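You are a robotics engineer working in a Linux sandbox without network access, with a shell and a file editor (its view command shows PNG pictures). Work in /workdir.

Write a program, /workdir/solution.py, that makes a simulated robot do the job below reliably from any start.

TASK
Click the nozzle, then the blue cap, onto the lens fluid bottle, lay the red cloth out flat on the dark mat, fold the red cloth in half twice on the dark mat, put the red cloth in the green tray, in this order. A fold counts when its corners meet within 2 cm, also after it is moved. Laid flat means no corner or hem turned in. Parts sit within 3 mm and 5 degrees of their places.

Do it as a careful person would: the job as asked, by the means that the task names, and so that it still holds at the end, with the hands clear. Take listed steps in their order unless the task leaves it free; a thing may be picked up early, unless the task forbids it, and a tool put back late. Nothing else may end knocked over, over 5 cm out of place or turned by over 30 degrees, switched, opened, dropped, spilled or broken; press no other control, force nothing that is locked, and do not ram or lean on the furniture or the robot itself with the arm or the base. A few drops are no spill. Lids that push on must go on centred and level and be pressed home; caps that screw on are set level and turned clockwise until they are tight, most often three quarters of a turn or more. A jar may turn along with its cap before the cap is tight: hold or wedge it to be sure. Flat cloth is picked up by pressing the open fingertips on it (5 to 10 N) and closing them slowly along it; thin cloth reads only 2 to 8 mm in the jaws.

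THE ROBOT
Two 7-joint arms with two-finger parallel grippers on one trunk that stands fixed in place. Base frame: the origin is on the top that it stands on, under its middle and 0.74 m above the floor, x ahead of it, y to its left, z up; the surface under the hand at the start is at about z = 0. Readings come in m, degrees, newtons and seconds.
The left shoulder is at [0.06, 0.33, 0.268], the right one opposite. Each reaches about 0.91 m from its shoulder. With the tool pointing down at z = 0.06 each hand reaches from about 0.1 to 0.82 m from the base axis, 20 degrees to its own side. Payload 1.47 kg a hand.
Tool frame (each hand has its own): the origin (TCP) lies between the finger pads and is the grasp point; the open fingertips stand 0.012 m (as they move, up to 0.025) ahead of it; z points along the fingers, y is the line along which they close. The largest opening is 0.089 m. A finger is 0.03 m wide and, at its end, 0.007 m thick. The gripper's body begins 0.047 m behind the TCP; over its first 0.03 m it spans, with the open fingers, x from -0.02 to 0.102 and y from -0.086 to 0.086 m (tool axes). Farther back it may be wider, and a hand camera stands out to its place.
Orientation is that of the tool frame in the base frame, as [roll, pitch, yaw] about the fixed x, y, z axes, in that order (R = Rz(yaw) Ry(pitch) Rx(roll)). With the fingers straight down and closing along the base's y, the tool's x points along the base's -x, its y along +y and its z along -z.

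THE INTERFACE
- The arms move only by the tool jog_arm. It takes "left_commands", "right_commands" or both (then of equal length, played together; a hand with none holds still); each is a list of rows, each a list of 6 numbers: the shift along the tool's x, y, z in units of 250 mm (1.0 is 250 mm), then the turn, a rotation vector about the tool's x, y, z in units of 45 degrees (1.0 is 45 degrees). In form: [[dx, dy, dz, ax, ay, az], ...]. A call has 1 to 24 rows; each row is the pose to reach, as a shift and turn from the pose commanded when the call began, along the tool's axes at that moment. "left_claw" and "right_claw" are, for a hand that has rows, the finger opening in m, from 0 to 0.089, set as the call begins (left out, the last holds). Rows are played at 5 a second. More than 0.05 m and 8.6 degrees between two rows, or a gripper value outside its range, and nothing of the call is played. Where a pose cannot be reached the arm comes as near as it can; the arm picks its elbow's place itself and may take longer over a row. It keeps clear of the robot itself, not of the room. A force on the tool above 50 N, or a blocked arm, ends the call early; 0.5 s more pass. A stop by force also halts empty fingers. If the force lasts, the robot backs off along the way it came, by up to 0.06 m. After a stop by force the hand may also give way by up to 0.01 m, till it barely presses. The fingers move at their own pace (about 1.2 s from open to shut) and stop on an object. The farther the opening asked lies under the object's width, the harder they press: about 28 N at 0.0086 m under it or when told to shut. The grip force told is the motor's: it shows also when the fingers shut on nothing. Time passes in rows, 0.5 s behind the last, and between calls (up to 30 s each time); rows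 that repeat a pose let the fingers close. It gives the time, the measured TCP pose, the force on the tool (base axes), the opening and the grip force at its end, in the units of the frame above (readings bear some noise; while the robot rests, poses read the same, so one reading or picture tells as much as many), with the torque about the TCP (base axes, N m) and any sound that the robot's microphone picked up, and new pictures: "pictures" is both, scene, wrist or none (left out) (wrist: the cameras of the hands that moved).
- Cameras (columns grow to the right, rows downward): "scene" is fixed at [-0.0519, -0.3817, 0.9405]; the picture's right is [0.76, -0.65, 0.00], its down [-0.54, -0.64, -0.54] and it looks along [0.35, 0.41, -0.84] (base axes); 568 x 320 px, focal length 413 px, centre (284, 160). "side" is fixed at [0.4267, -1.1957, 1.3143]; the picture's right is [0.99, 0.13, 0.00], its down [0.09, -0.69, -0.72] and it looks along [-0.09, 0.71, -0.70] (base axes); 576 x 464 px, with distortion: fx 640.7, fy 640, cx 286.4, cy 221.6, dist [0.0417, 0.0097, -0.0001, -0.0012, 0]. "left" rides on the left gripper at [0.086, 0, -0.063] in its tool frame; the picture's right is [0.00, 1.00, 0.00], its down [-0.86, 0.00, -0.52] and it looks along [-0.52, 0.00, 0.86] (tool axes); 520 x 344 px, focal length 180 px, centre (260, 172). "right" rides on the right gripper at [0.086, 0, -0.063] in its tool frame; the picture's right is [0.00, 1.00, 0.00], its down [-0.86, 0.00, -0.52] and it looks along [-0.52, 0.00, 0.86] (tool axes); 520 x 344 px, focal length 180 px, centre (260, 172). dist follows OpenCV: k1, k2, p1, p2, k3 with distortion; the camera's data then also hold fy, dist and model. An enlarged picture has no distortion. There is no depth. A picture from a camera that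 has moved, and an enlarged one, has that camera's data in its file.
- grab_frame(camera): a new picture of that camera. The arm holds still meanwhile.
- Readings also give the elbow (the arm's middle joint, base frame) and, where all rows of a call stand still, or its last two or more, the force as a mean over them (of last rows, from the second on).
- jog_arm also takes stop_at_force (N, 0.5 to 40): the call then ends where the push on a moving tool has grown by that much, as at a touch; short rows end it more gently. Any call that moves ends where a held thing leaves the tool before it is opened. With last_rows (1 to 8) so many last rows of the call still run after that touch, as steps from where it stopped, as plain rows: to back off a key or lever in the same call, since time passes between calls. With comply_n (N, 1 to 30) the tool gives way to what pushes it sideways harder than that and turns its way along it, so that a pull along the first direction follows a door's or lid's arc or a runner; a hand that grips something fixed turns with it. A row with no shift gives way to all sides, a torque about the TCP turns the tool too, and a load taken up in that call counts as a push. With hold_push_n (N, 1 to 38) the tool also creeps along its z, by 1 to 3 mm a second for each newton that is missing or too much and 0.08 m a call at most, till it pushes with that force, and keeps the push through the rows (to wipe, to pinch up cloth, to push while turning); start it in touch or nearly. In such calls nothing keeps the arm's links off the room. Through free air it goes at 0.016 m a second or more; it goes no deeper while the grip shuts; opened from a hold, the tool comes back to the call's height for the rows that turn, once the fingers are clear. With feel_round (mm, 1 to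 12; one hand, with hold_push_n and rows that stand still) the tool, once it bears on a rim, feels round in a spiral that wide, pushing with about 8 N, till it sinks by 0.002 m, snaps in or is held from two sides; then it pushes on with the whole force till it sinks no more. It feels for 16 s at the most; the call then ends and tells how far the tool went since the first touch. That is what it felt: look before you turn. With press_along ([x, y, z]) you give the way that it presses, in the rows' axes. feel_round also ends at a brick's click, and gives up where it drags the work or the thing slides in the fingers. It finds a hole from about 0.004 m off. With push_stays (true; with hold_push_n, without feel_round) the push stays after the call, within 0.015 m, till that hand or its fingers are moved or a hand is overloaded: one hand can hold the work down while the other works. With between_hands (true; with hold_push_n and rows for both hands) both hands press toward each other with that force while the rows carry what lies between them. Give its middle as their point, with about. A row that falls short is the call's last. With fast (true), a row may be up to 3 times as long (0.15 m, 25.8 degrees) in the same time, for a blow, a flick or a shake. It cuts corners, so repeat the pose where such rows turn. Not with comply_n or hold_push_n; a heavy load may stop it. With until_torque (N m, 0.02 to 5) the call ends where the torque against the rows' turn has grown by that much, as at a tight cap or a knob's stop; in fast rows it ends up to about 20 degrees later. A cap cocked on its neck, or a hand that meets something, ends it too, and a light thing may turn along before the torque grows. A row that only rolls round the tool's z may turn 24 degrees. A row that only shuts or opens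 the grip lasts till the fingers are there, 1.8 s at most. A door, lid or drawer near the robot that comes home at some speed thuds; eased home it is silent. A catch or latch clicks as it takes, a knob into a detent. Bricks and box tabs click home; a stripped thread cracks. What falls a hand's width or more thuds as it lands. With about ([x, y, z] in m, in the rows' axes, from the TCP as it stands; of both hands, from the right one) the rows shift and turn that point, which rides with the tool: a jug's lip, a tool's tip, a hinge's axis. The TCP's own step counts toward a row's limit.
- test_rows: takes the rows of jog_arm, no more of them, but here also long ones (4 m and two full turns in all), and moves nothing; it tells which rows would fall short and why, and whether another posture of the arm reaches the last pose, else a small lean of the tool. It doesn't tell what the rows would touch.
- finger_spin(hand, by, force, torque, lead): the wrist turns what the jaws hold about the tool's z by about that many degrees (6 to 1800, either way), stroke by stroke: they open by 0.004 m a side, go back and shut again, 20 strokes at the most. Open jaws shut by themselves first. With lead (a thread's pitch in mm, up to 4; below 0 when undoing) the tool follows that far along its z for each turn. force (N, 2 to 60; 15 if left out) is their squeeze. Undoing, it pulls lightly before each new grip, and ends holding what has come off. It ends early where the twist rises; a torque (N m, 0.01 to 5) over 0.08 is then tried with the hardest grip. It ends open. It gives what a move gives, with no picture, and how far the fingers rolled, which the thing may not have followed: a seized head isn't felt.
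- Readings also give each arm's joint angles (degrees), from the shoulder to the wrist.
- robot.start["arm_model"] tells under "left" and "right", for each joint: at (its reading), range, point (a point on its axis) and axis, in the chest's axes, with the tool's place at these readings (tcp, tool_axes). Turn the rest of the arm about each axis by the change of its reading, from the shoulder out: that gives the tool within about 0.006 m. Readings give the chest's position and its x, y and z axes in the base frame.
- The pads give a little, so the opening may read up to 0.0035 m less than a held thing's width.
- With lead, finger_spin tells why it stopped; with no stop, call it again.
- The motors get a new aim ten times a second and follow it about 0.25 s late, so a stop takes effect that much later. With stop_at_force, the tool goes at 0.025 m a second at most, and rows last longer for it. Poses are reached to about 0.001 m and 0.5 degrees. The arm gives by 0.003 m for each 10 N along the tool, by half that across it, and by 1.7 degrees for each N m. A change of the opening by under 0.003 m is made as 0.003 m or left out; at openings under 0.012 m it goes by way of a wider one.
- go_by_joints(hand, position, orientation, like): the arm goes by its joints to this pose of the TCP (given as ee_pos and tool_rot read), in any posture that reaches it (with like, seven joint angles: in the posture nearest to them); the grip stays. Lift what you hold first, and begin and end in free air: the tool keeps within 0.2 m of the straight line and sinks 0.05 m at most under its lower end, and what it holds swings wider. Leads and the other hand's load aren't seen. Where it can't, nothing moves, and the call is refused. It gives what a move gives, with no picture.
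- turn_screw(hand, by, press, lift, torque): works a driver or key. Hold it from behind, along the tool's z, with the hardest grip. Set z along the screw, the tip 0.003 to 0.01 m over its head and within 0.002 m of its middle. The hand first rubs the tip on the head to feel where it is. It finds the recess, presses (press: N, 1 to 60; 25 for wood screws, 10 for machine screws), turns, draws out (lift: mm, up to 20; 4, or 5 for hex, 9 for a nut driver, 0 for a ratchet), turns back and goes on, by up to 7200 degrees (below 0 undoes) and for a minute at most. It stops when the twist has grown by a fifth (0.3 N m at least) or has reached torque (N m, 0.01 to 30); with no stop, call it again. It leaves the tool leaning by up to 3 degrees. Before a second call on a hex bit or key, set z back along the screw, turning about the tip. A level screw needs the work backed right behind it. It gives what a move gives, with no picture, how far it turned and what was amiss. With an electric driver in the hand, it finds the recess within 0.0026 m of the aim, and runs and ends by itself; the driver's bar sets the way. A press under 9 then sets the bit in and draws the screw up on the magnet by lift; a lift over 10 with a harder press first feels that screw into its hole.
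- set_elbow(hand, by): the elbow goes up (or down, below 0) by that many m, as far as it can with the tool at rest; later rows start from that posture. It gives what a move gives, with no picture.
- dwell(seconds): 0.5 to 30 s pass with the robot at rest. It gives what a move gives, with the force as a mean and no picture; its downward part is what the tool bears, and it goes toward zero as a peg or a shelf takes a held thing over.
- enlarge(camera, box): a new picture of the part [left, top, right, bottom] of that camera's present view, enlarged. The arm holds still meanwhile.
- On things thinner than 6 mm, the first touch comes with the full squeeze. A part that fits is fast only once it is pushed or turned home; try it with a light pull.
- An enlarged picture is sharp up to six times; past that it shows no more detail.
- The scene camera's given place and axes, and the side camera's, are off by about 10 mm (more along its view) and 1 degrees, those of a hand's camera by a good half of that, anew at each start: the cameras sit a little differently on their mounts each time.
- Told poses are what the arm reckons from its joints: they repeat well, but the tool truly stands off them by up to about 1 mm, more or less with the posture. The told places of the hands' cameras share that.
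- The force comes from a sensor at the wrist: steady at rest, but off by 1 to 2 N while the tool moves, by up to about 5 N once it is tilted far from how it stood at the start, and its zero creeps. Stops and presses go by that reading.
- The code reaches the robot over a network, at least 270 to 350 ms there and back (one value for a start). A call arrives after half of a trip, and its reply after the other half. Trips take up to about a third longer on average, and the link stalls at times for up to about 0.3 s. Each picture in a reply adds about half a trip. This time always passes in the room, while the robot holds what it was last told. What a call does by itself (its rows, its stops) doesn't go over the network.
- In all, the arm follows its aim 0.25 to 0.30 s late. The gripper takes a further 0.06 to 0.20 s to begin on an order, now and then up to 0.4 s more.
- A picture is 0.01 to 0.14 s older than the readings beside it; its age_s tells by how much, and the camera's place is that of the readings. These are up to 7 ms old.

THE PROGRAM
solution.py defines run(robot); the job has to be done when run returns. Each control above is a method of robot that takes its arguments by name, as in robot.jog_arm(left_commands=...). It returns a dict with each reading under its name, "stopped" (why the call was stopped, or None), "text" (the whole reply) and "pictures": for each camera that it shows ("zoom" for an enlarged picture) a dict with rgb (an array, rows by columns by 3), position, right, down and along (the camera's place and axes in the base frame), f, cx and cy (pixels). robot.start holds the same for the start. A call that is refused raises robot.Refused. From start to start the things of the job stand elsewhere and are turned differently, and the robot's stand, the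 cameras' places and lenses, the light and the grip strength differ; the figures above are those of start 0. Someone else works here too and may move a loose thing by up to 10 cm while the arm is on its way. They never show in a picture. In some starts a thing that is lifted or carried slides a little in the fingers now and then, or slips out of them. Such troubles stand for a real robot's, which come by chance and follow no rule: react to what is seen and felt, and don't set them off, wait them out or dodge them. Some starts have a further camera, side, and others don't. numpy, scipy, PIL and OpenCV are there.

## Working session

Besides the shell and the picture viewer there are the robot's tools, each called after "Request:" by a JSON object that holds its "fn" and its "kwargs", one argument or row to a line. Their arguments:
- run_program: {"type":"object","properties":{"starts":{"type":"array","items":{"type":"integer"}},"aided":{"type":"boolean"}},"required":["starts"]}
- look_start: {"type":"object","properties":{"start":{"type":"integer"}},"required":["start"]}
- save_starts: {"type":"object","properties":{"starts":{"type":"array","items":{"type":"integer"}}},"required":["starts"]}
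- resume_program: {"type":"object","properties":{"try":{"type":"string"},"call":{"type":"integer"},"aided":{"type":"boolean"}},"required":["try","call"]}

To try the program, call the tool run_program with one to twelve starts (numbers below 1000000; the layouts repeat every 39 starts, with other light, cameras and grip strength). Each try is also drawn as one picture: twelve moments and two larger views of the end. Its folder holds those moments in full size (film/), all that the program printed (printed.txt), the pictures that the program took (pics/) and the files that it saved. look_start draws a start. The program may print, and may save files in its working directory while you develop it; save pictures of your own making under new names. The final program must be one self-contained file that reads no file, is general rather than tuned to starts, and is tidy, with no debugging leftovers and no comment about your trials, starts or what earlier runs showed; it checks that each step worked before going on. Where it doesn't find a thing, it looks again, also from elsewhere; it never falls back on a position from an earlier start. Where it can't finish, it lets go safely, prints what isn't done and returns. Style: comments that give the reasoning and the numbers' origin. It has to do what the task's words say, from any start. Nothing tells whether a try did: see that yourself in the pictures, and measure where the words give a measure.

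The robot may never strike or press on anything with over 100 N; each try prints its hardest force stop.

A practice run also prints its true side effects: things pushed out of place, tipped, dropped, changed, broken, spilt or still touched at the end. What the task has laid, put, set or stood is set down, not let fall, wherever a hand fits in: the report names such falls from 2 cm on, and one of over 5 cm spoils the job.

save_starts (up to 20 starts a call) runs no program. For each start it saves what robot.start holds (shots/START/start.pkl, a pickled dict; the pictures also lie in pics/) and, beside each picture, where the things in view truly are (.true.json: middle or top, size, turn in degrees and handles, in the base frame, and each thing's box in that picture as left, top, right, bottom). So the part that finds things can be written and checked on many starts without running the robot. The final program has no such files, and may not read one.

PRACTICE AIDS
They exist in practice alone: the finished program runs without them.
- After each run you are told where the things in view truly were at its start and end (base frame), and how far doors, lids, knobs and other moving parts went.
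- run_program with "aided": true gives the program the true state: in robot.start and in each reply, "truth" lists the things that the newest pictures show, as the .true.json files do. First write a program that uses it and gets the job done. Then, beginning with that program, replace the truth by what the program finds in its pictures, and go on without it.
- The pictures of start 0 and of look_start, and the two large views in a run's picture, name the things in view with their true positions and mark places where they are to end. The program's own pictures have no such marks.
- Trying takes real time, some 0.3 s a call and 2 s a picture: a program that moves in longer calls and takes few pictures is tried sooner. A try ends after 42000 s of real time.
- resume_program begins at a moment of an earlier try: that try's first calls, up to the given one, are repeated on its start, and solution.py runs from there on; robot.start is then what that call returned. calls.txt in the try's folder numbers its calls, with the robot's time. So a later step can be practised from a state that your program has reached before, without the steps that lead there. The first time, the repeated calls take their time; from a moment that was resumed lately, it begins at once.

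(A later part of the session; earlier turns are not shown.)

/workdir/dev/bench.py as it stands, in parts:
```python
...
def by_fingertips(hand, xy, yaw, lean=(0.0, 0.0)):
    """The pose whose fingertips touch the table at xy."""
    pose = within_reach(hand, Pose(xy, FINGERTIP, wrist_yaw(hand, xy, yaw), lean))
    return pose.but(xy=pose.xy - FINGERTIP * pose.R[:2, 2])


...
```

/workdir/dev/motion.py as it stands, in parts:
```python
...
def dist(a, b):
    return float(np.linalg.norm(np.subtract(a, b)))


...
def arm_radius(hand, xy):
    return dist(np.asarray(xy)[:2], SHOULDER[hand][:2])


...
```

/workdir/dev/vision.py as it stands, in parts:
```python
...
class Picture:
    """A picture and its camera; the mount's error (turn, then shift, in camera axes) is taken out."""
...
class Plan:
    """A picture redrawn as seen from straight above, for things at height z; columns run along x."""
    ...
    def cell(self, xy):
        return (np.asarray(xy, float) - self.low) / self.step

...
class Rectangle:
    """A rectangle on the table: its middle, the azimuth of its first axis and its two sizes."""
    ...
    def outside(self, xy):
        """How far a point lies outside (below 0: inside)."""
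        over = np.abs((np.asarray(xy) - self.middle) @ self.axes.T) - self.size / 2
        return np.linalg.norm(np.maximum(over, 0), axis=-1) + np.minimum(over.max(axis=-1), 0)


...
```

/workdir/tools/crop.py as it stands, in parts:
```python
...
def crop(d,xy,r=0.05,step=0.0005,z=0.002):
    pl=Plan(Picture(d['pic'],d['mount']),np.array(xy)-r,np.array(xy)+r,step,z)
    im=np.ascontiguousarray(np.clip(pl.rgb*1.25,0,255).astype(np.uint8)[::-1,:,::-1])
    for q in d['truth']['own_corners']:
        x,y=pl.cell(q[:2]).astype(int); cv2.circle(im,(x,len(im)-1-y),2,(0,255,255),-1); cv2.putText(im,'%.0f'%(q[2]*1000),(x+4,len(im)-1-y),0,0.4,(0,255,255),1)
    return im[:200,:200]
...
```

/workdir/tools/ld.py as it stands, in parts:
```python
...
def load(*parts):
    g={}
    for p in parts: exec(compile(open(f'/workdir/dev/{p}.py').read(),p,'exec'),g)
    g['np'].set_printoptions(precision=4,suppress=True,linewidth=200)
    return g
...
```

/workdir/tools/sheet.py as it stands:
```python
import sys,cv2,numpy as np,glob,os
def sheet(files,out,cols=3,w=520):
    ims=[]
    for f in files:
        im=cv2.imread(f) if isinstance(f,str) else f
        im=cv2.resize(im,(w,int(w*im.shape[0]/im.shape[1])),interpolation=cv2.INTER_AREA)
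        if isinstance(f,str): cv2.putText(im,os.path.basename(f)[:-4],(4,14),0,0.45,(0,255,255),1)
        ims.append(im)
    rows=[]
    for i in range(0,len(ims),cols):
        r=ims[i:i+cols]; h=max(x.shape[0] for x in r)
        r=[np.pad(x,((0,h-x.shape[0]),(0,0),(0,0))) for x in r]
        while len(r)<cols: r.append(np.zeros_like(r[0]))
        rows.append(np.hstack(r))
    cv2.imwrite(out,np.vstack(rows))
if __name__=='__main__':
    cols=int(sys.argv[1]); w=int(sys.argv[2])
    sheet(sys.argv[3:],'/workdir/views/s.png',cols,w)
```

View /workdir/views/s.png

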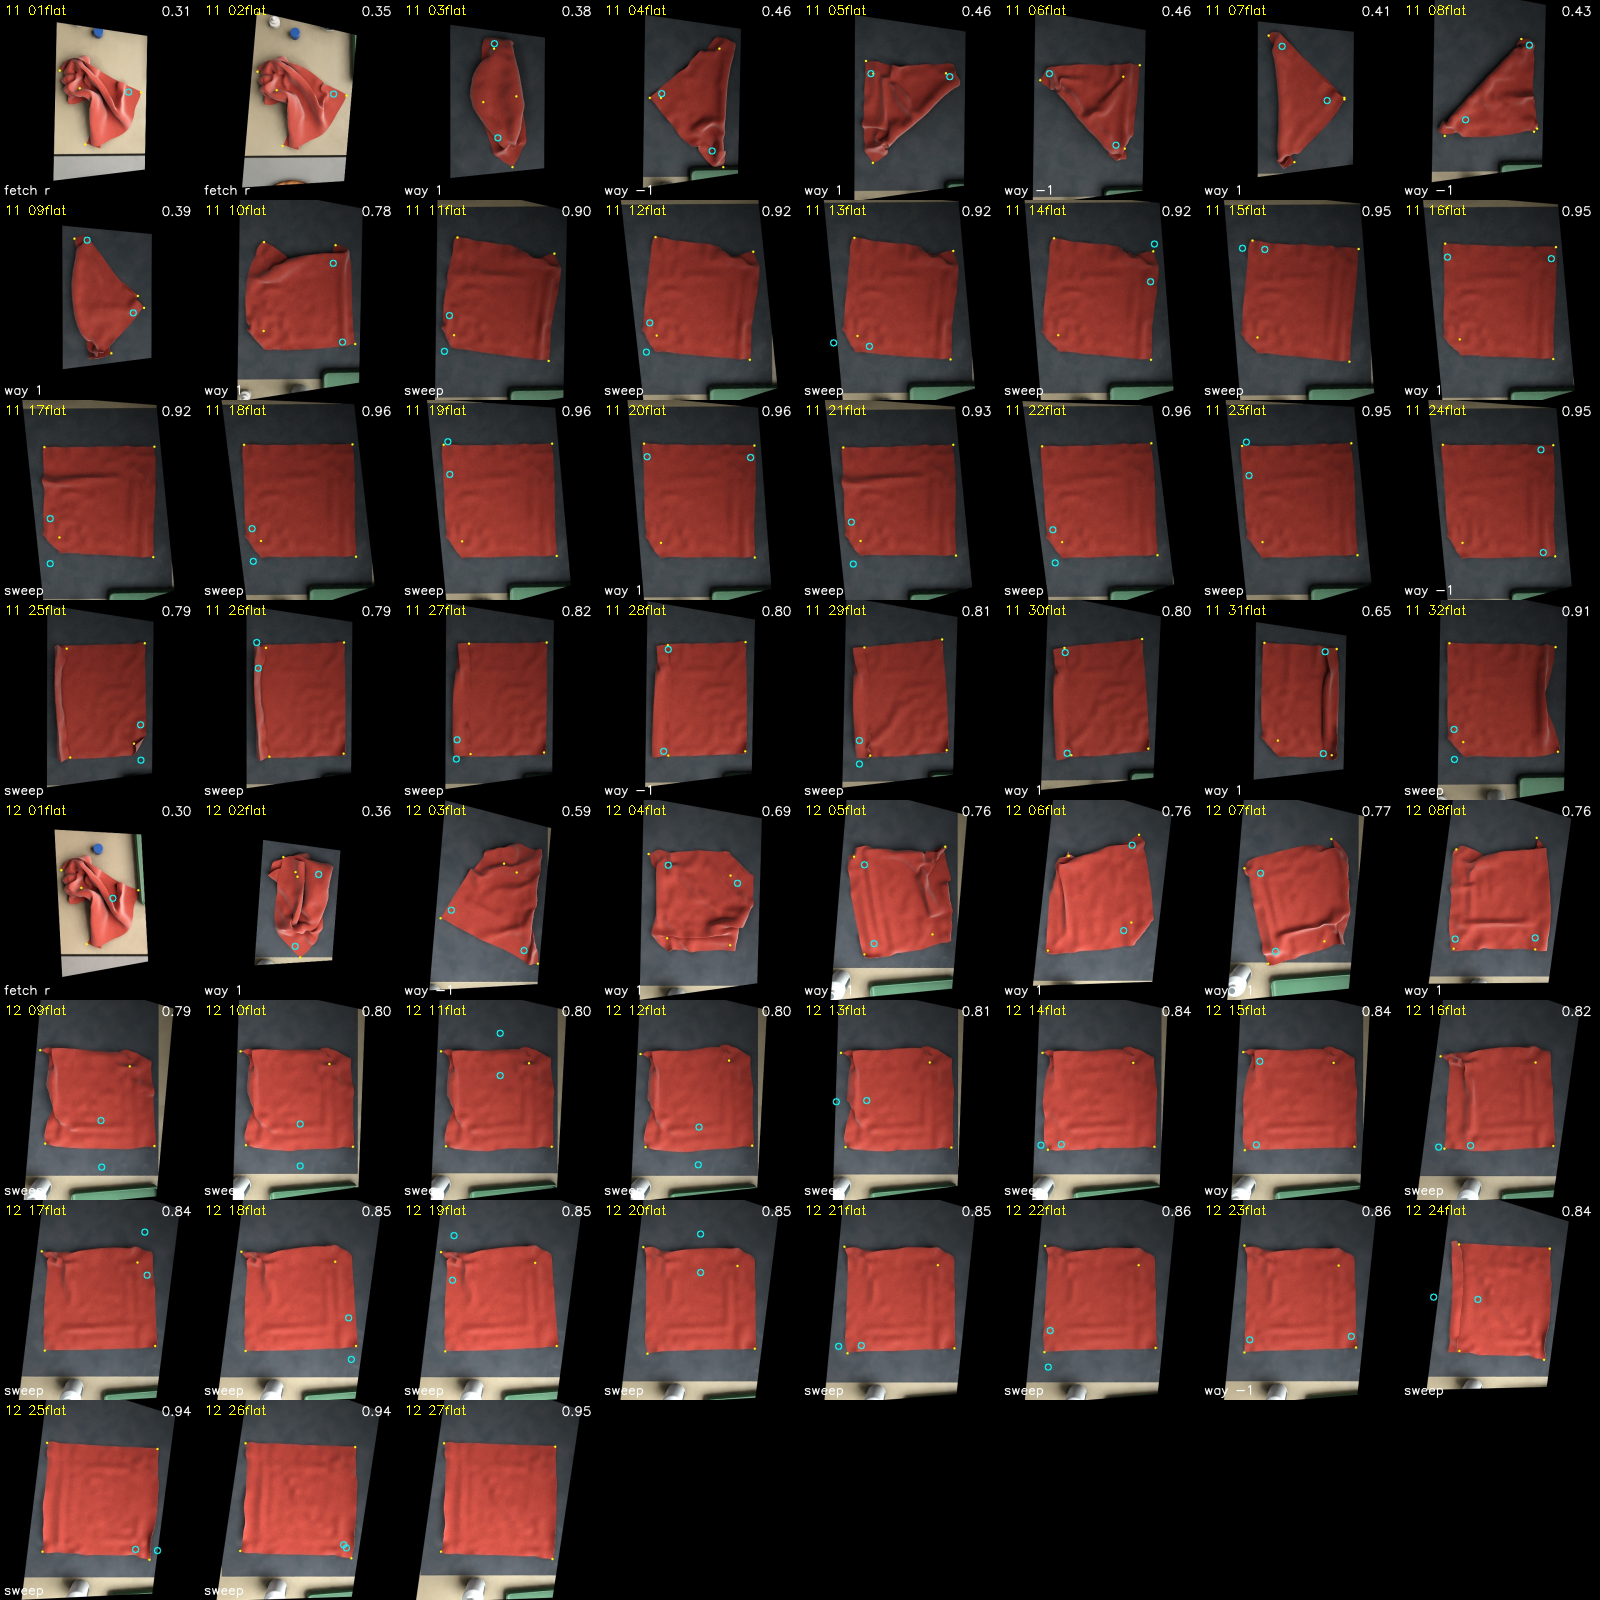

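```bash
cd /workdir; cat > /tmp/t2.py <<'E'
import sys; sys.argv=['x']
exec(open('/workdir/tools/dry.py').read().split("if __name__")[0])
for s in range(39):
    T={}
    for f in glob.glob(f'/workdir/shots/{s}/pics/*.true.json'):
        for t in json.load(open(f))['things']: T[t['name']]=t
    C=np.array(T['red cloth']['own_corners']); M=np.array(T['dark mat']['top'][:2]); B=np.array(T['lens fluid bottle']['centre'][:2]); tr=Rectangle(T['green tray']['centre'][:2],T['green tray']['yaw'],(0.222,0.222))
    p=by_fingertips('left',C[3,:2],-60)
    print(s,M,'c2',((C[2]-[*M,0])*1000).round(),'c3',((C[3]-[*M,0])*1000).round(),'d23 %.3f'%dist(C[2],C[3]),'rL %.3f lean %.0f'%(arm_radius('left',C[3]),np.linalg.norm(p.lean)),'rR2 %.3f'%arm_radius('right',C[2]),'bottle',((B-C[3,:2])*1000).round(),'tray %.3f'%tr.outside(C[3,:2]))
E
python3 /tmp/t2.py; N=1 python3 tools/sheet.py 8 200 runs/033*/v_01* runs/023*/v_01*
```

```text
0 [0.405 0.23 ] c2 [-122. -607.    1.] c3 [  23. -472.    1.] d23 0.198 rL 0.680 lean 0 rR2 0.228 bottle [-118.  139.] tray 0.060
1 [0.355 0.23 ] c2 [-170. -616.    1.] c3 [ -43. -552.    1.] d23 0.142 rL 0.699 lean 2 rR2 0.137 bottle [-51. 240.] tray 0.105
2 [0.405 0.13 ] c2 [-133. -611.    1.] c3 [ -23. -454.    3.] d23 0.192 rL 0.729 lean 8 rR2 0.260 bottle [-44. 156.] tray 0.078
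3 [0.405 0.18 ] c2 [-156. -617.    1.] c3 [ -59. -452.    1.] d23 0.191 rL 0.666 lean 0 rR2 0.217 bottle [ 18. 179.] tray 0.143
4 [0.405 0.18 ] c2 [-137. -610.    1.] c3 [ -26. -500.    3.] d23 0.156 rL 0.724 lean 8 rR2 0.231 bottle [-45. 234.] tray 0.065
5 [0.405 0.18 ] c2 [-130. -588.    1.] c3 [ -21. -507.    1.] d23 0.136 rL 0.733 lean 10 rR2 0.229 bottle [-255.  365.] tray 0.122
6 [0.405 0.08 ] c2 [-138. -622.    2.] c3 [ -10. -536.    1.] d23 0.154 rL 0.854 lean 68 rR2 0.296 bottle [-308.  373.] tray 0.166
7 [0.355 0.18 ] c2 [-122. -607.    1.] c3 [  23. -472.    1.] d23 0.198 rL 0.699 lean 2 rR2 0.198 bottle [-96. 206.] tray 0.018
8 [0.405 0.18 ] c2 [-122. -607.    1.] c3 [  23. -472.    1.] d23 0.198 rL 0.723 lean 8 rR2 0.243 bottle [-289.  246.] tray 0.054
9 [0.405 0.18 ] c2 [-144. -621.    1.] c3 [ -22. -540.    1.] d23 0.146 rL 0.762 lean 18 rR2 0.230 bottle [-84. 281.] tray 0.181
10 [0.355 0.23 ] c2 [-126. -600.    1.] c3 [  17. -485.    1.] d23 0.184 rL 0.663 lean 0 rR2 0.174 bottle [-128.  157.] tray 0.039
11 [0.405 0.23 ] c2 [-122. -607.    1.] c3 [  23. -472.    1.] d23 0.198 rL 0.680 lean 0 rR2 0.228 bottle [-23. 186.] tray 0.046
12 [0.355 0.23 ] c2 [-122. -607.    1.] c3 [  12. -467.    1.] d23 0.194 rL 0.645 lean 0 rR2 0.179 bottle [-90. 189.] tray 0.001
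13 [0.355 0.23 ] c2 [-122. -607.    1.] c3 [  23. -472.    1.] d23 0.198 rL 0.654 lean 0 rR2 0.179 bottle [-304.   97.] tray 0.083
14 [0.405 0.18 ] c2 [-122. -607.    1.] c3 [  23. -472.    1.] d23 0.198 rL 0.723 lean 8 rR2 0.243 bottle [-69.  99.] tray 0.061
15 [0.355 0.13 ] c2 [-122. -607.    1.] c3 [  23. -472.    1.] d23 0.198 rL 0.743 lean 12 rR2 0.227 bottle [-244.  122.] tray 0.082
16 [0.405 0.23 ] c2 [-149. -608.    1.] c3 [ -15. -527.    2.] d23 0.157 rL 0.709 lean 4 rR2 0.202 bottle [-71. 264.] tray 0.120
17 [0.355 0.23 ] c2 [-156. -610.    1.] c3 [ -18. -490.    2.] d23 0.183 rL 0.652 lean 0 rR2 0.148 bottle [-50. 214.] tray 0.111
18 [0.405 0.18 ] c2 [-122. -607.    1.] c3 [  23. -472.    1.] d23 0.198 rL 0.723 lean 8 rR2 0.243 bottle [-87. 180.] tray 0.026
19 [0.405 0.18 ] c2 [-137. -604.    1.] c3 [  11. -504.    1.] d23 0.179 rL 0.745 lean 12 rR2 0.228 bottle [-206.  240.] tray 0.088
20 [0.355 0.23 ] c2 [-122. -607.    1.] c3 [  23. -472.    1.] d23 0.198 rL 0.654 lean 0 rR2 0.179 bottle [-181.  139.] tray 0.033
21 [0.405 0.18 ] c2 [-151. -614.    1.] c3 [ -39. -472.    1.] d23 0.181 rL 0.693 lean 0 rR2 0.220 bottle [-338.  193.] tray 0.077
22 [0.405 0.23 ] c2 [-146. -601.    1.] c3 [ -19. -510.    1.] d23 0.156 rL 0.692 lean 0 rR2 0.203 bottle [-63. 145.] tray 0.123
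23 [0.405 0.08 ] c2 [-122. -607.    1.] c3 [  11. -467.    1.] d23 0.193 rL 0.801 lean 30 rR2 0.298 bottle [-160.  183.] tray 0.001
24 [0.355 0.23 ] c2 [-122. -607.    1.] c3 [  23. -472.    1.] d23 0.198 rL 0.654 lean 0 rR2 0.179 bottle [-131.  185.] tray 0.091
25 [0.355 0.23 ] c2 [-145. -576.    1.] c3 [ -16. -493.    1.] d23 0.153 rL 0.655 lean 0 rR2 0.151 bottle [-33. 227.] tray 0.102
26 [0.405 0.18 ] c2 [-122. -607.    1.] c3 [  23. -472.    1.] d23 0.198 rL 0.723 lean 8 rR2 0.243 bottle [-297.  269.] tray 0.021
27 [0.355 0.23 ] c2 [-126. -621.    1.] c3 [ -19. -540.    2.] d23 0.134 rL 0.697 lean 2 rR2 0.180 bottle [-106.  280.] tray 0.114
28 [0.355 0.23 ] c2 [-122. -607.    1.] c3 [  23. -472.    1.] d23 0.198 rL 0.654 lean 0 rR2 0.179 bottle [-156.  194.] tray 0.031
29 [0.405 0.08 ] c2 [-149. -622.    1.] c3 [   8. -495.    1.] d23 0.202 rL 0.824 lean 38 rR2 0.289 bottle [-326.  268.] tray 0.116
30 [0.405 0.13 ] c2 [-141. -613.    1.] c3 [-143. -491.   33.] d23 0.126 rL 0.720 lean 6 rR2 0.255 bottle [-139.  130.] tray 0.135
31 [0.405 0.18 ] c2 [-154. -623.    1.] c3 [ -83. -468.   13.] d23 0.171 rL 0.671 lean 0 rR2 0.222 bottle [-224.  314.] tray 0.105
32 [0.405 0.18 ] c2 [-122. -607.    1.] c3 [  23. -472.    1.] d23 0.198 rL 0.723 lean 8 rR2 0.243 bottle [-103.  187.] tray 0.038
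33 [0.405 0.18 ] c2 [-122. -607.    1.] c3 [  23. -472.    1.] d23 0.198 rL 0.723 lean 8 rR2 0.243 bottle [-307.  177.] tray 0.121
34 [0.355 0.23 ] c2 [-127. -623.    1.] c3 [ -45. -457.    1.] d23 0.185 rL 0.611 lean 0 rR2 0.179 bottle [-27. 115.] tray 0.124
35 [0.405 0.23 ] c2 [-149. -626.    1.] c3 [ -29. -464.    1.] d23 0.202 rL 0.646 lean 0 rR2 0.207 bottle [ -6. 121.] tray 0.116
36 [0.405 0.18 ] c2 [-129. -614.    1.] c3 [  11. -516.    1.] d23 0.171 rL 0.755 lean 16 rR2 0.240 bottle [-31. 212.] tray 0.059
37 [0.405 0.23 ] c2 [-122. -607.    1.] c3 [  23. -472.    1.] d23 0.198 rL 0.680 lean 0 rR2 0.228 bottle [-109.  178.] tray 0.074
38 [0.405 0.23 ] c2 [-122. -607.    1.] c3 [  23. -472.    1.] d23 0.198 rL 0.680 lean 0 rR2 0.228 bottle [-260.  127.] tray 0.073
```

View /workdir/views/s.png

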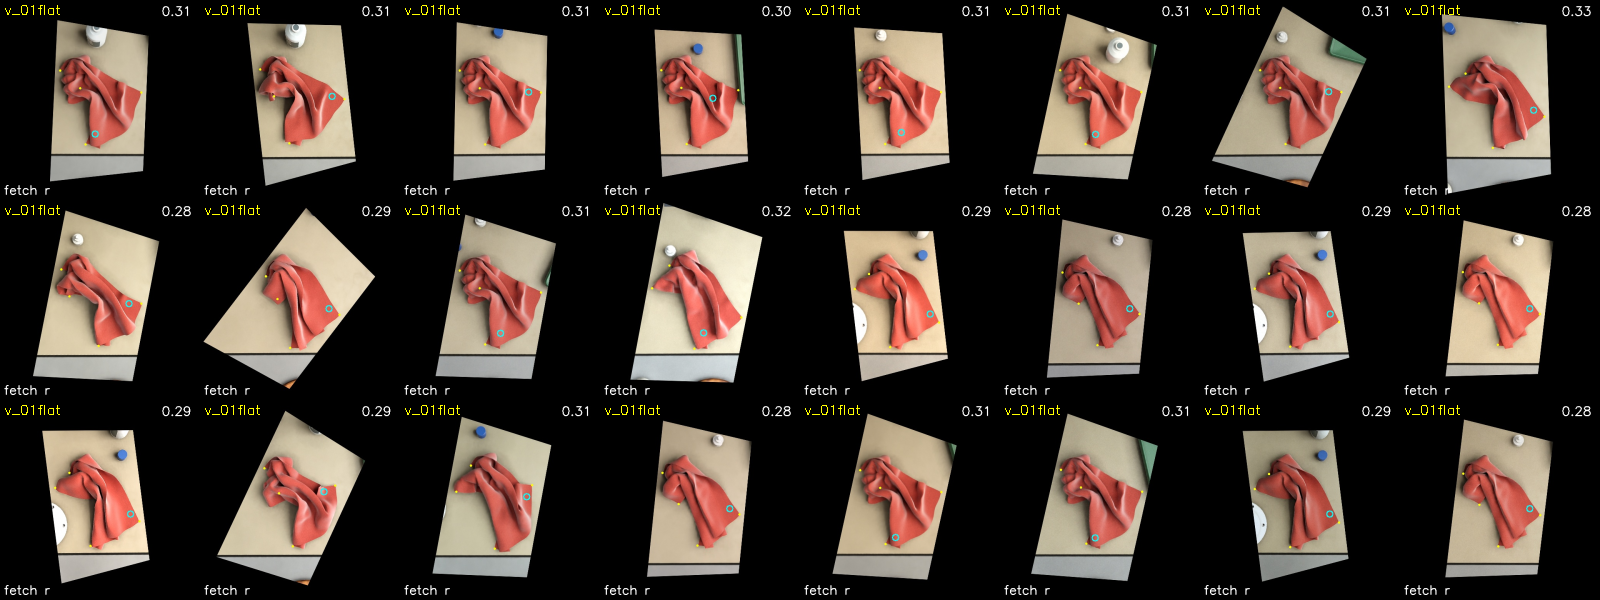

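```bash
cd /workdir && cat tools/crop.py; python3 - <<'E'
import pickle,numpy as np
for s,ks in ((11,range(10,33)),(9,range(22,33)),(14,range(9,14)),(12,range(14,26))):
    D=pickle.load(open(f'/workdir/runs/033_start{s}/data.pkl','rb'))
    print(s,' '.join('%d:%s'%(d['n'],','.join('%d'%round(c[2]*1000) for c in d['truth']['own_corners'])) for d in D if d['n'] in ks))
print(D[0]['truth'])
E
grep -E '^(LOOK|FAULTS|SWEEP|PAIR)' runs/033_start11/log.txt | sed -n '/^LOOK 16 /,/^LOOK 21 /p' | cut -c1-220
```

```text
import sys,pickle,cv2,numpy as np
sys.path.insert(0,'/workdir')
src=''.join(open(f'/workdir/dev/{p}.py').read() for p in 'motion vision space clothsee'.split()); exec(src)
def crop(d,xy,r=0.05,step=0.0005,z=0.002):
    pl=Plan(Picture(d['pic'],d['mount']),np.array(xy)-r,np.array(xy)+r,step,z)
    im=np.ascontiguousarray(np.clip(pl.rgb*1.25,0,255).astype(np.uint8)[::-1,:,::-1])
    for q in d['truth']['own_corners']:
        x,y=pl.cell(q[:2]).astype(int); cv2.circle(im,(x,len(im)-1-y),2,(0,255,255),-1); cv2.putText(im,'%.0f'%(q[2]*1000),(x+4,len(im)-1-y),0,0.4,(0,255,255),1)
    return im[:200,:200]
if __name__=='__main__':
    ims=[]
    for a in sys.argv[1:]:
        run,n,k=a.split(':'); d=[d for d in pickle.load(open(f'/workdir/runs/{run}/data.pkl','rb')) if d['n']==int(n) and 'mid' in d][0]
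        C=np.array(d['truth']['own_corners']); m=C[:,:2].mean(0); i=np.argmax((C[:,:2]-m)@heading(float(k)))
        im=crop(d,C[i,:2]); cv2.putText(im,a[9:]+' c%d'%i,(3,12),0,0.4,(255,255,255),1); ims.append(im)
    while len(ims)%7: ims.append(ims[0]*0)
    cv2.imwrite('/workdir/views/s.png',np.vstack([np.hstack(ims[i:i+7]) for i in range(0,len(ims),7)]))
11 10:10,1,3,1 11:10,1,3,1 12:9,1,3,1 13:9,1,3,1 14:9,1,3,1 15:9,1,3,2 16:8,1,3,2 17:8,1,3,1 18:7,1,3,1 19:7,1,3,1 20:8,1,3,1 21:8,1,3,1 22:8,1,3,1 23:7,1,3,1 24:9,1,3,1 25:1,22,3,3 26:1,19,3,3 27:1,20,5,4 28:1,20,4,5 29:1,21,13,4 30:1,20,10,5 31:10,1,36,9 32:10,1,15,1
9 22:1,13,9,1 23:1,12,9,1 24:1,12,3,1 25:1,12,3,1 26:1,12,3,1 27:1,12,2,1 28:1,13,3,1 29:1,13,3,1 30:1,14,2,1 31:1,14,2,1 32:1,14,2,1
14 9:1,1,1,3 10:4,1,1,2 11:4,1,1,3 12:4,1,1,3 13:6,2,1,2
12 14:13,3,1,1 15:16,3,1,1 16:14,3,3,1 17:15,3,5,1 18:14,2,4,1 19:14,3,4,1 20:12,2,1,1 21:12,2,4,1 22:14,2,2,1 23:14,2,4,1 24:24,6,8,13 25:1,6,8,9
{'name': 'red cloth', 'centre': [0.252, -0.249, 0.016], 'corners': [[0.167, -0.185, 0.011], [0.233, -0.377, 0.001], [0.344, -0.334, 0.004], [0.232, -0.147, 0.008]], 'top_z': 0.052, 'own_corners': [[0.167, -0.185, 0.011], [0.219, -0.231, 0.001], [0.233, -0.377, 0.001], [0.367, -0.237, 0.001]], 'lies_open': 0.3}
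LOOK 16 flat call 288 t 622.8 area 0.985 open 0.95 top 0.008 sides [294. 286. 283. 290.] miss [ 5. -1. 29.  2.] d [252, 248, 291, 288, 411, 347] [(2, 96), (3, 98), (0, 91), (None, 144), (None, 138)]
FAULTS [(39, 0, 0.98), (43, 1, 0.98), (39, 2, 0.02), (43, 3, 0.02)]
PAIR 0 3 0.29 worth 3.52 over True
LOOK 17 flat call 308 t 661.8 area 0.958 open 0.92 top 0.02 sides [293. 270. 284. 290.] miss [ 8.  0. 27.  3.] d [238, 249, 287, 286, 402, 342] [(2, 97), (3, 105), (0, 93), (None, 142), (None, 139)]
FAULTS [(9, 0, 0.5), (51, 0, 0.98), (40, 1, 0.98), (51, 2, 0.02), (9, 2, 0.5), (40, 3, 0.02)]
SWEEP room 0.010 right [0.3124 0.1911] [0.3125 0.0745]
LOOK 18 flat call 322 t 691.4 area 0.988 open 0.96 top 0.008 sides [290. 291. 283. 292.] miss [ 6.  2. 27.  2.] d [254, 250, 292, 282, 412, 346] [(2, 98), (3, 102), (0, 93), (None, 146), (None, 128)]
FAULTS [(39, 0, 0.98), (38, 1, 0.98), (39, 2, 0.02), (38, 3, 0.02)]
SWEEP room 0.035 right [0.3171 0.1548] [0.3202 0.0699]
LOOK 19 flat call 337 t 719.9 area 0.986 open 0.96 top 0.009 sides [291. 292. 281. 290.] miss [ 7.  2. 28.  1.] d [256, 249, 292, 282, 412, 345] [(2, 98), (3, 102), (0, 97), (None, 149), (None, 126)]
FAULTS [(39, 0, 0.98), (38, 1, 0.98), (39, 2, 0.02), (38, 3, 0.02)]
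SWEEP room -0.006 left [0.3765 0.0937] [0.2834 0.0918]
SWEEP room -0.025 right [0.5125 0.0964] [0.6055 0.0983]
SWEEP room 0.021 left [0.3099 0.2918] [0.3054 0.3767]
LOOK 20 flat call 351 t 749.3 area 0.992 open 0.96 top 0.009 sides [295. 293. 278. 291.] miss [ 7. -1. 26.  2.] d [262, 247, 291, 287, 413, 351] [(2, 98), (3, 105), (0, 86), (None, 152), (None, 129)]
FAULTS [(37, 0, 0.98), (37, 1, 0.98), (37, 2, 0.02), (37, 3, 0.02)]
SWEEP room -0.002 left [0.3674 0.1042] [0.2723 0.1045]
SWEEP room -0.018 right [0.5022 0.1038] [0.5974 0.1034]
PAIR 0 3 0.29 worth 3.44 over True
LOOK 21 flat call 368 t 787.3 area 0.969 open 0.93 top 0.017 sides [296. 277. 282. 288.] miss [ 9.  1. 25.  2.] d [247, 251, 288, 286, 406, 347] [(2, 94), (3, 105), (0, 90), (None, 152), (None, 128)]
```

```bash
cd /workdir && python3 tools/crop.py 033_start9:{12,16,20,22,24,27,28}:-45 033_start12:{9,14,17,18,23}:45 033_start12:{24,25}:-45 033_start11:{25,26,27,28,29,30}:-45 033_start11:31:-135 033_start14:{9,10}:-45 033_start14:{11,12}:45 033_start14:13:135 033_start15:{12,17}:-135 && python3 -c "
import cv2; im=cv2.imread('/workdir/views/s.png'); cv2.imwrite('/workdir/views/s.png',cv2.resize(im,None,fx=1.15,fy=1.15))"
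```

```text
(no output)
```

View /workdir/views/s.png

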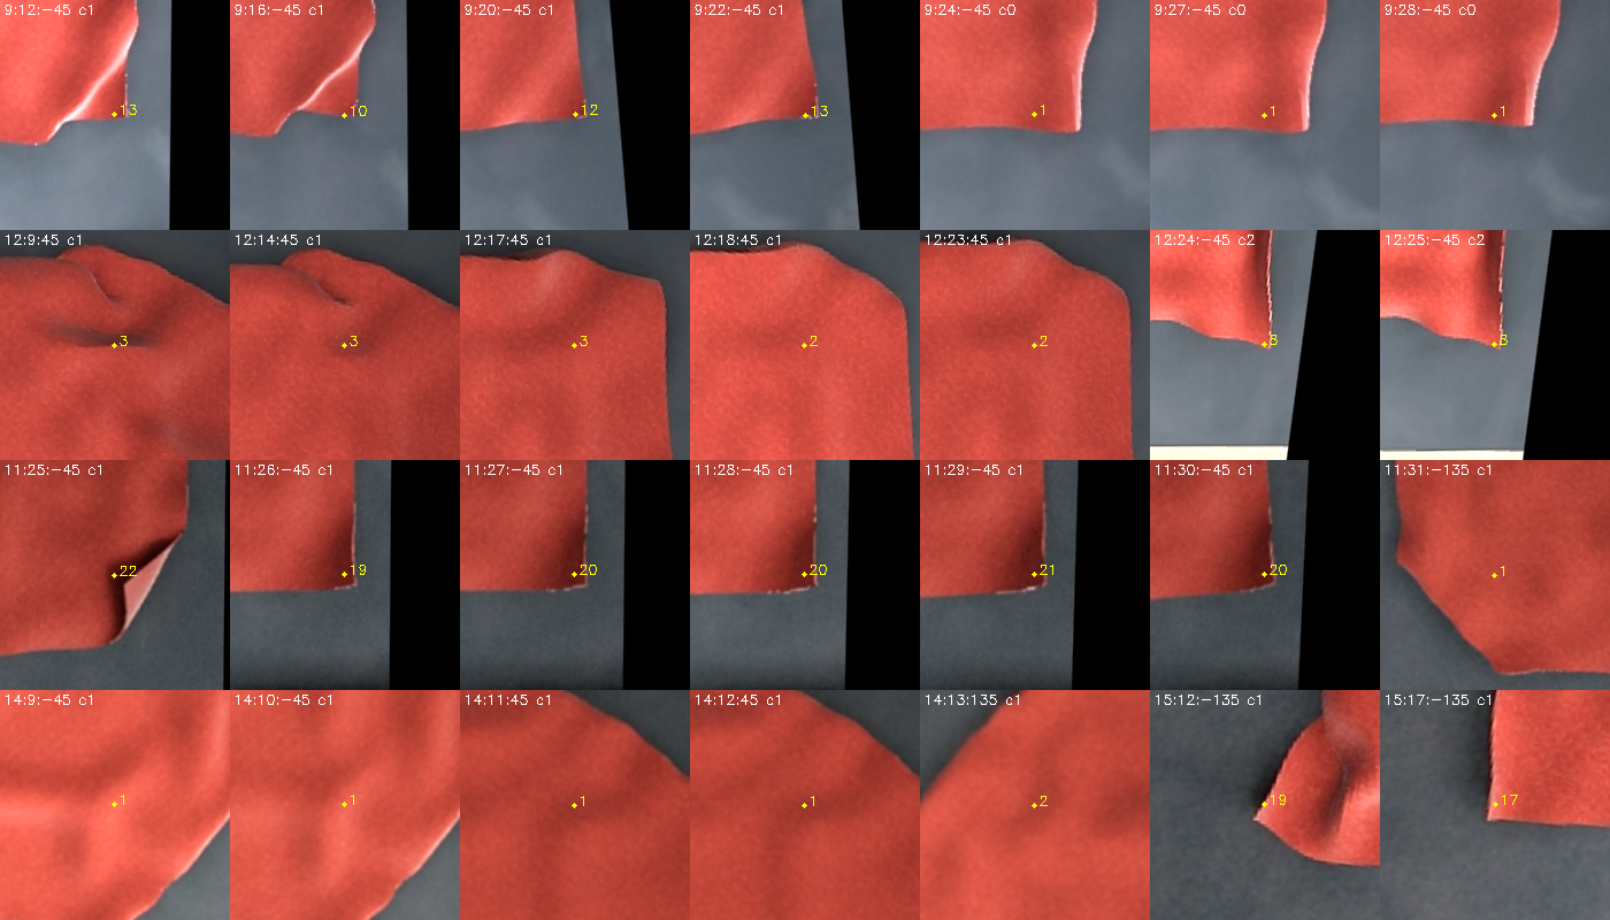

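```bash
cd /workdir && cat > tools/pinches.py <<'E'
import sys,glob,re,ast
rows=[]
for f in sorted(glob.glob(f'/workdir/runs/{sys.argv[1]}*/log.txt')):
    L=open(f).read().split('\n'); s=f.split('start')[1].split('/')[0]
    def st(l,h):
        m=re.search(r'\| %s n\d+ \[(.*?)\] F\[(.*?)\] w(\S+) g(\S+)'%h[0],l)
        return m and ([float(x) for x in m[1].split(',')],[float(x) for x in m[2].split(',')],float(m[3]),float(m[4]))
    for i,l in enumerate(L):
        if l.startswith('PINCH'):
            for h,w,g in ast.literal_eval(l[6:]):
                t=[st(x,h) for x in L[i-8:i] if 'stop_at_force' in x and st(x,h)]; c=[st(x,h) for x in L[i-4:i] if 'hold_push' in x and st(x,h)]
                sh=st(L[i-2],h)
                if t and c and sh: rows.append((w<0.001,s,h[0],t[-1][0][2],t[-1][1][2],c[-1][0][2],c[-1][1][2],c[-1][2],c[-1][3],sh[2],sh[3],w,g))
import numpy as np
for r in rows:
    if r[0]: print(*r[1:])
ok=np.array([r[3:] for r in rows if not r[0]]); print('ok pct'); print(np.percentile(ok,[5,25,50,75,95],axis=0).round(4))
E
python3 tools/pinches.py 033
```

```text
11 r 0.0254 1.9 0.0267 8.2 0.0058 2.6 0.0003 24.6 0.0 17.7
11 r 0.0288 0.8 0.0272 6.6 0.0061 0.1 0.0 16.5 0.0 16.4
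11 r 0.0287 1.0 0.0271 5.8 0.0061 0.0 0.0 16.4 0.0 17.0
11 l 0.0258 1.9 0.0276 -0.2 0.0029 0.2 0.0 22.7 0.0 22.7
14 r 0.0358 -0.4 0.0269 6.0 0.0051 0.0 0.0 22.4 0.0 21.9
14 r 0.0259 1.1 0.0266 5.6 0.0035 0.8 0.0 22.7 0.0 22.9
14 l 0.0261 1.2 0.0269 4.2 0.0051 0.9 0.0 21.7 0.0 21.4
14 r 0.0285 0.7 0.0282 6.0 0.0064 0.2 0.0 20.4 0.0 20.0
14 r 0.0292 0.8 0.0284 6.9 0.0061 0.0 0.0 15.6 0.0 15.5
15 r 0.0257 2.7 0.0265 7.5 0.0024 0.0 0.0009 27.3 0.0009 28.1
15 l 0.0263 1.6 0.0273 6.9 0.0056 0.0 0.0 20.3 0.0 19.5
15 r 0.0262 0.5 0.0272 5.5 0.0032 1.7 0.0 22.8 0.0 22.9
16 l 0.0261 2.0 0.0277 5.9 0.0071 5.8 0.0071 5.9 0.0 17.9
16 r 0.0263 1.1 0.027 5.4 0.0047 0.5 0.0 22.3 0.0 23.2
16 l 0.0263 1.9 0.0277 5.5 0.0077 5.1 0.0077 5.2 0.0 13.9
16 r 0.0261 1.3 0.0273 6.0 0.0065 0.3 0.0 22.8 0.0 22.6
16 l 0.0265 1.3 0.0277 6.1 0.0068 3.5 0.0068 4.0 0.0 14.7
16 r 0.0263 1.1 0.027 7.2 0.0037 0.1 0.0 22.8 0.0 22.8
16 r 0.0264 1.3 0.0273 5.6 0.0047 0.6 0.0009 27.7 0.0009 27.8
16 r 0.0263 1.5 0.0271 6.6 0.0047 0.0 0.0009 28.0 0.0009 27.5
16 r 0.0264 1.6 0.0273 6.4 0.0056 0.0 0.0 18.7 0.0 18.9
16 r 0.0264 1.1 0.0271 6.2 0.0028 0.3 0.0 22.3 0.0 22.8
16 r 0.0264 1.0 0.0271 6.0 0.0053 0.2 0.0 20.3 0.0 20.8
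16 r 0.0263 1.4 0.0273 5.9 0.0037 0.4 0.0012 28.1 0.0009 28.2
16 l 0.0252 0.4 0.0264 6.5 0.0025 0.2 0.0 6.4 0.0 6.0
9 r 0.0248 1.2 0.0252 6.2 0.0053 0.0 0.0 21.2 0.0 20.9
ok pct
[[2.4600e-02 3.0000e-01 2.5800e-02 4.4450e+00 3.2000e-03 0.0000e+00
  1.6000e-03 3.0450e+00 1.5000e-03 1.2700e+01]
 [2.5000e-02 8.0000e-01 2.6100e-02 5.4250e+00 4.0000e-03 7.0000e-01
  1.9000e-03 9.4750e+00 1.9000e-03 2.7500e+01]
 [2.5200e-02 1.1000e+00 2.6400e-02 6.0000e+00 5.1000e-03 2.1500e+00
  2.2000e-03 2.7650e+01 2.0000e-03 2.7800e+01]
 [2.5700e-02 1.6000e+00 2.6900e-02 6.4000e+00 6.1000e-03 4.2000e+00
  4.8000e-03 2.8000e+01 2.5000e-03 2.8100e+01]
 [2.7400e-02 2.2550e+00 2.8300e-02 7.6550e+00 9.6000e-03 1.5300e+01
  8.4000e-03 2.8355e+01 3.6000e-03 2.8400e+01]]
```

```bash
cd /workdir && python3 - <<'E'
import sys,glob,pickle; sys.argv=['x']
exec(open('tools/crop.py').read().split("if __name__")[0])
ims=[];seen=[]
for f in sorted(glob.glob('runs/033*/data.pkl')+glob.glob('runs/02[23]*/data.pkl')+glob.glob('runs/012*/data.pkl')):
    d=[d for d in pickle.load(open(f,'rb')) if 'truth' in d][0]
    try: C=np.array(d['truth']['own_corners'])
    except Exception as e: continue
    key=(C[3]-C[2]).round(2).tolist()
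    if key in seen or d['truth']['lies_open']>0.4: continue
    seen.append(key)
    pl=Plan(Picture(d['pic'],d['mount']),C[2,:2]-(0.1,0.04),C[2,:2]+(0.2,0.26),0.00075,0.004)
    im=np.ascontiguousarray(np.clip(pl.rgb*1.15,0,255).astype(np.uint8)[::-1,:,::-1])[:400,:400]
    for k,q in enumerate(C):
        x,y=pl.cell(q[:2]).astype(int); cv2.circle(im,(x,len(im)-1-y),2,(0,255,255),-1); cv2.putText(im,str(k),(x+4,len(im)-1-y),0,0.5,(0,0,0),1)
    cv2.putText(im,f[5:-9],(3,14),0,0.5,(255,255,255),1); ims.append(im.copy())
ims=ims[:12]
while len(ims)%4: ims.append(ims[0]*0)
cv2.imwrite('views/s.png',np.vstack([np.hstack(ims[i:i+4]) for i in range(0,len(ims),4)]))
E
```

```text
(no output)
```

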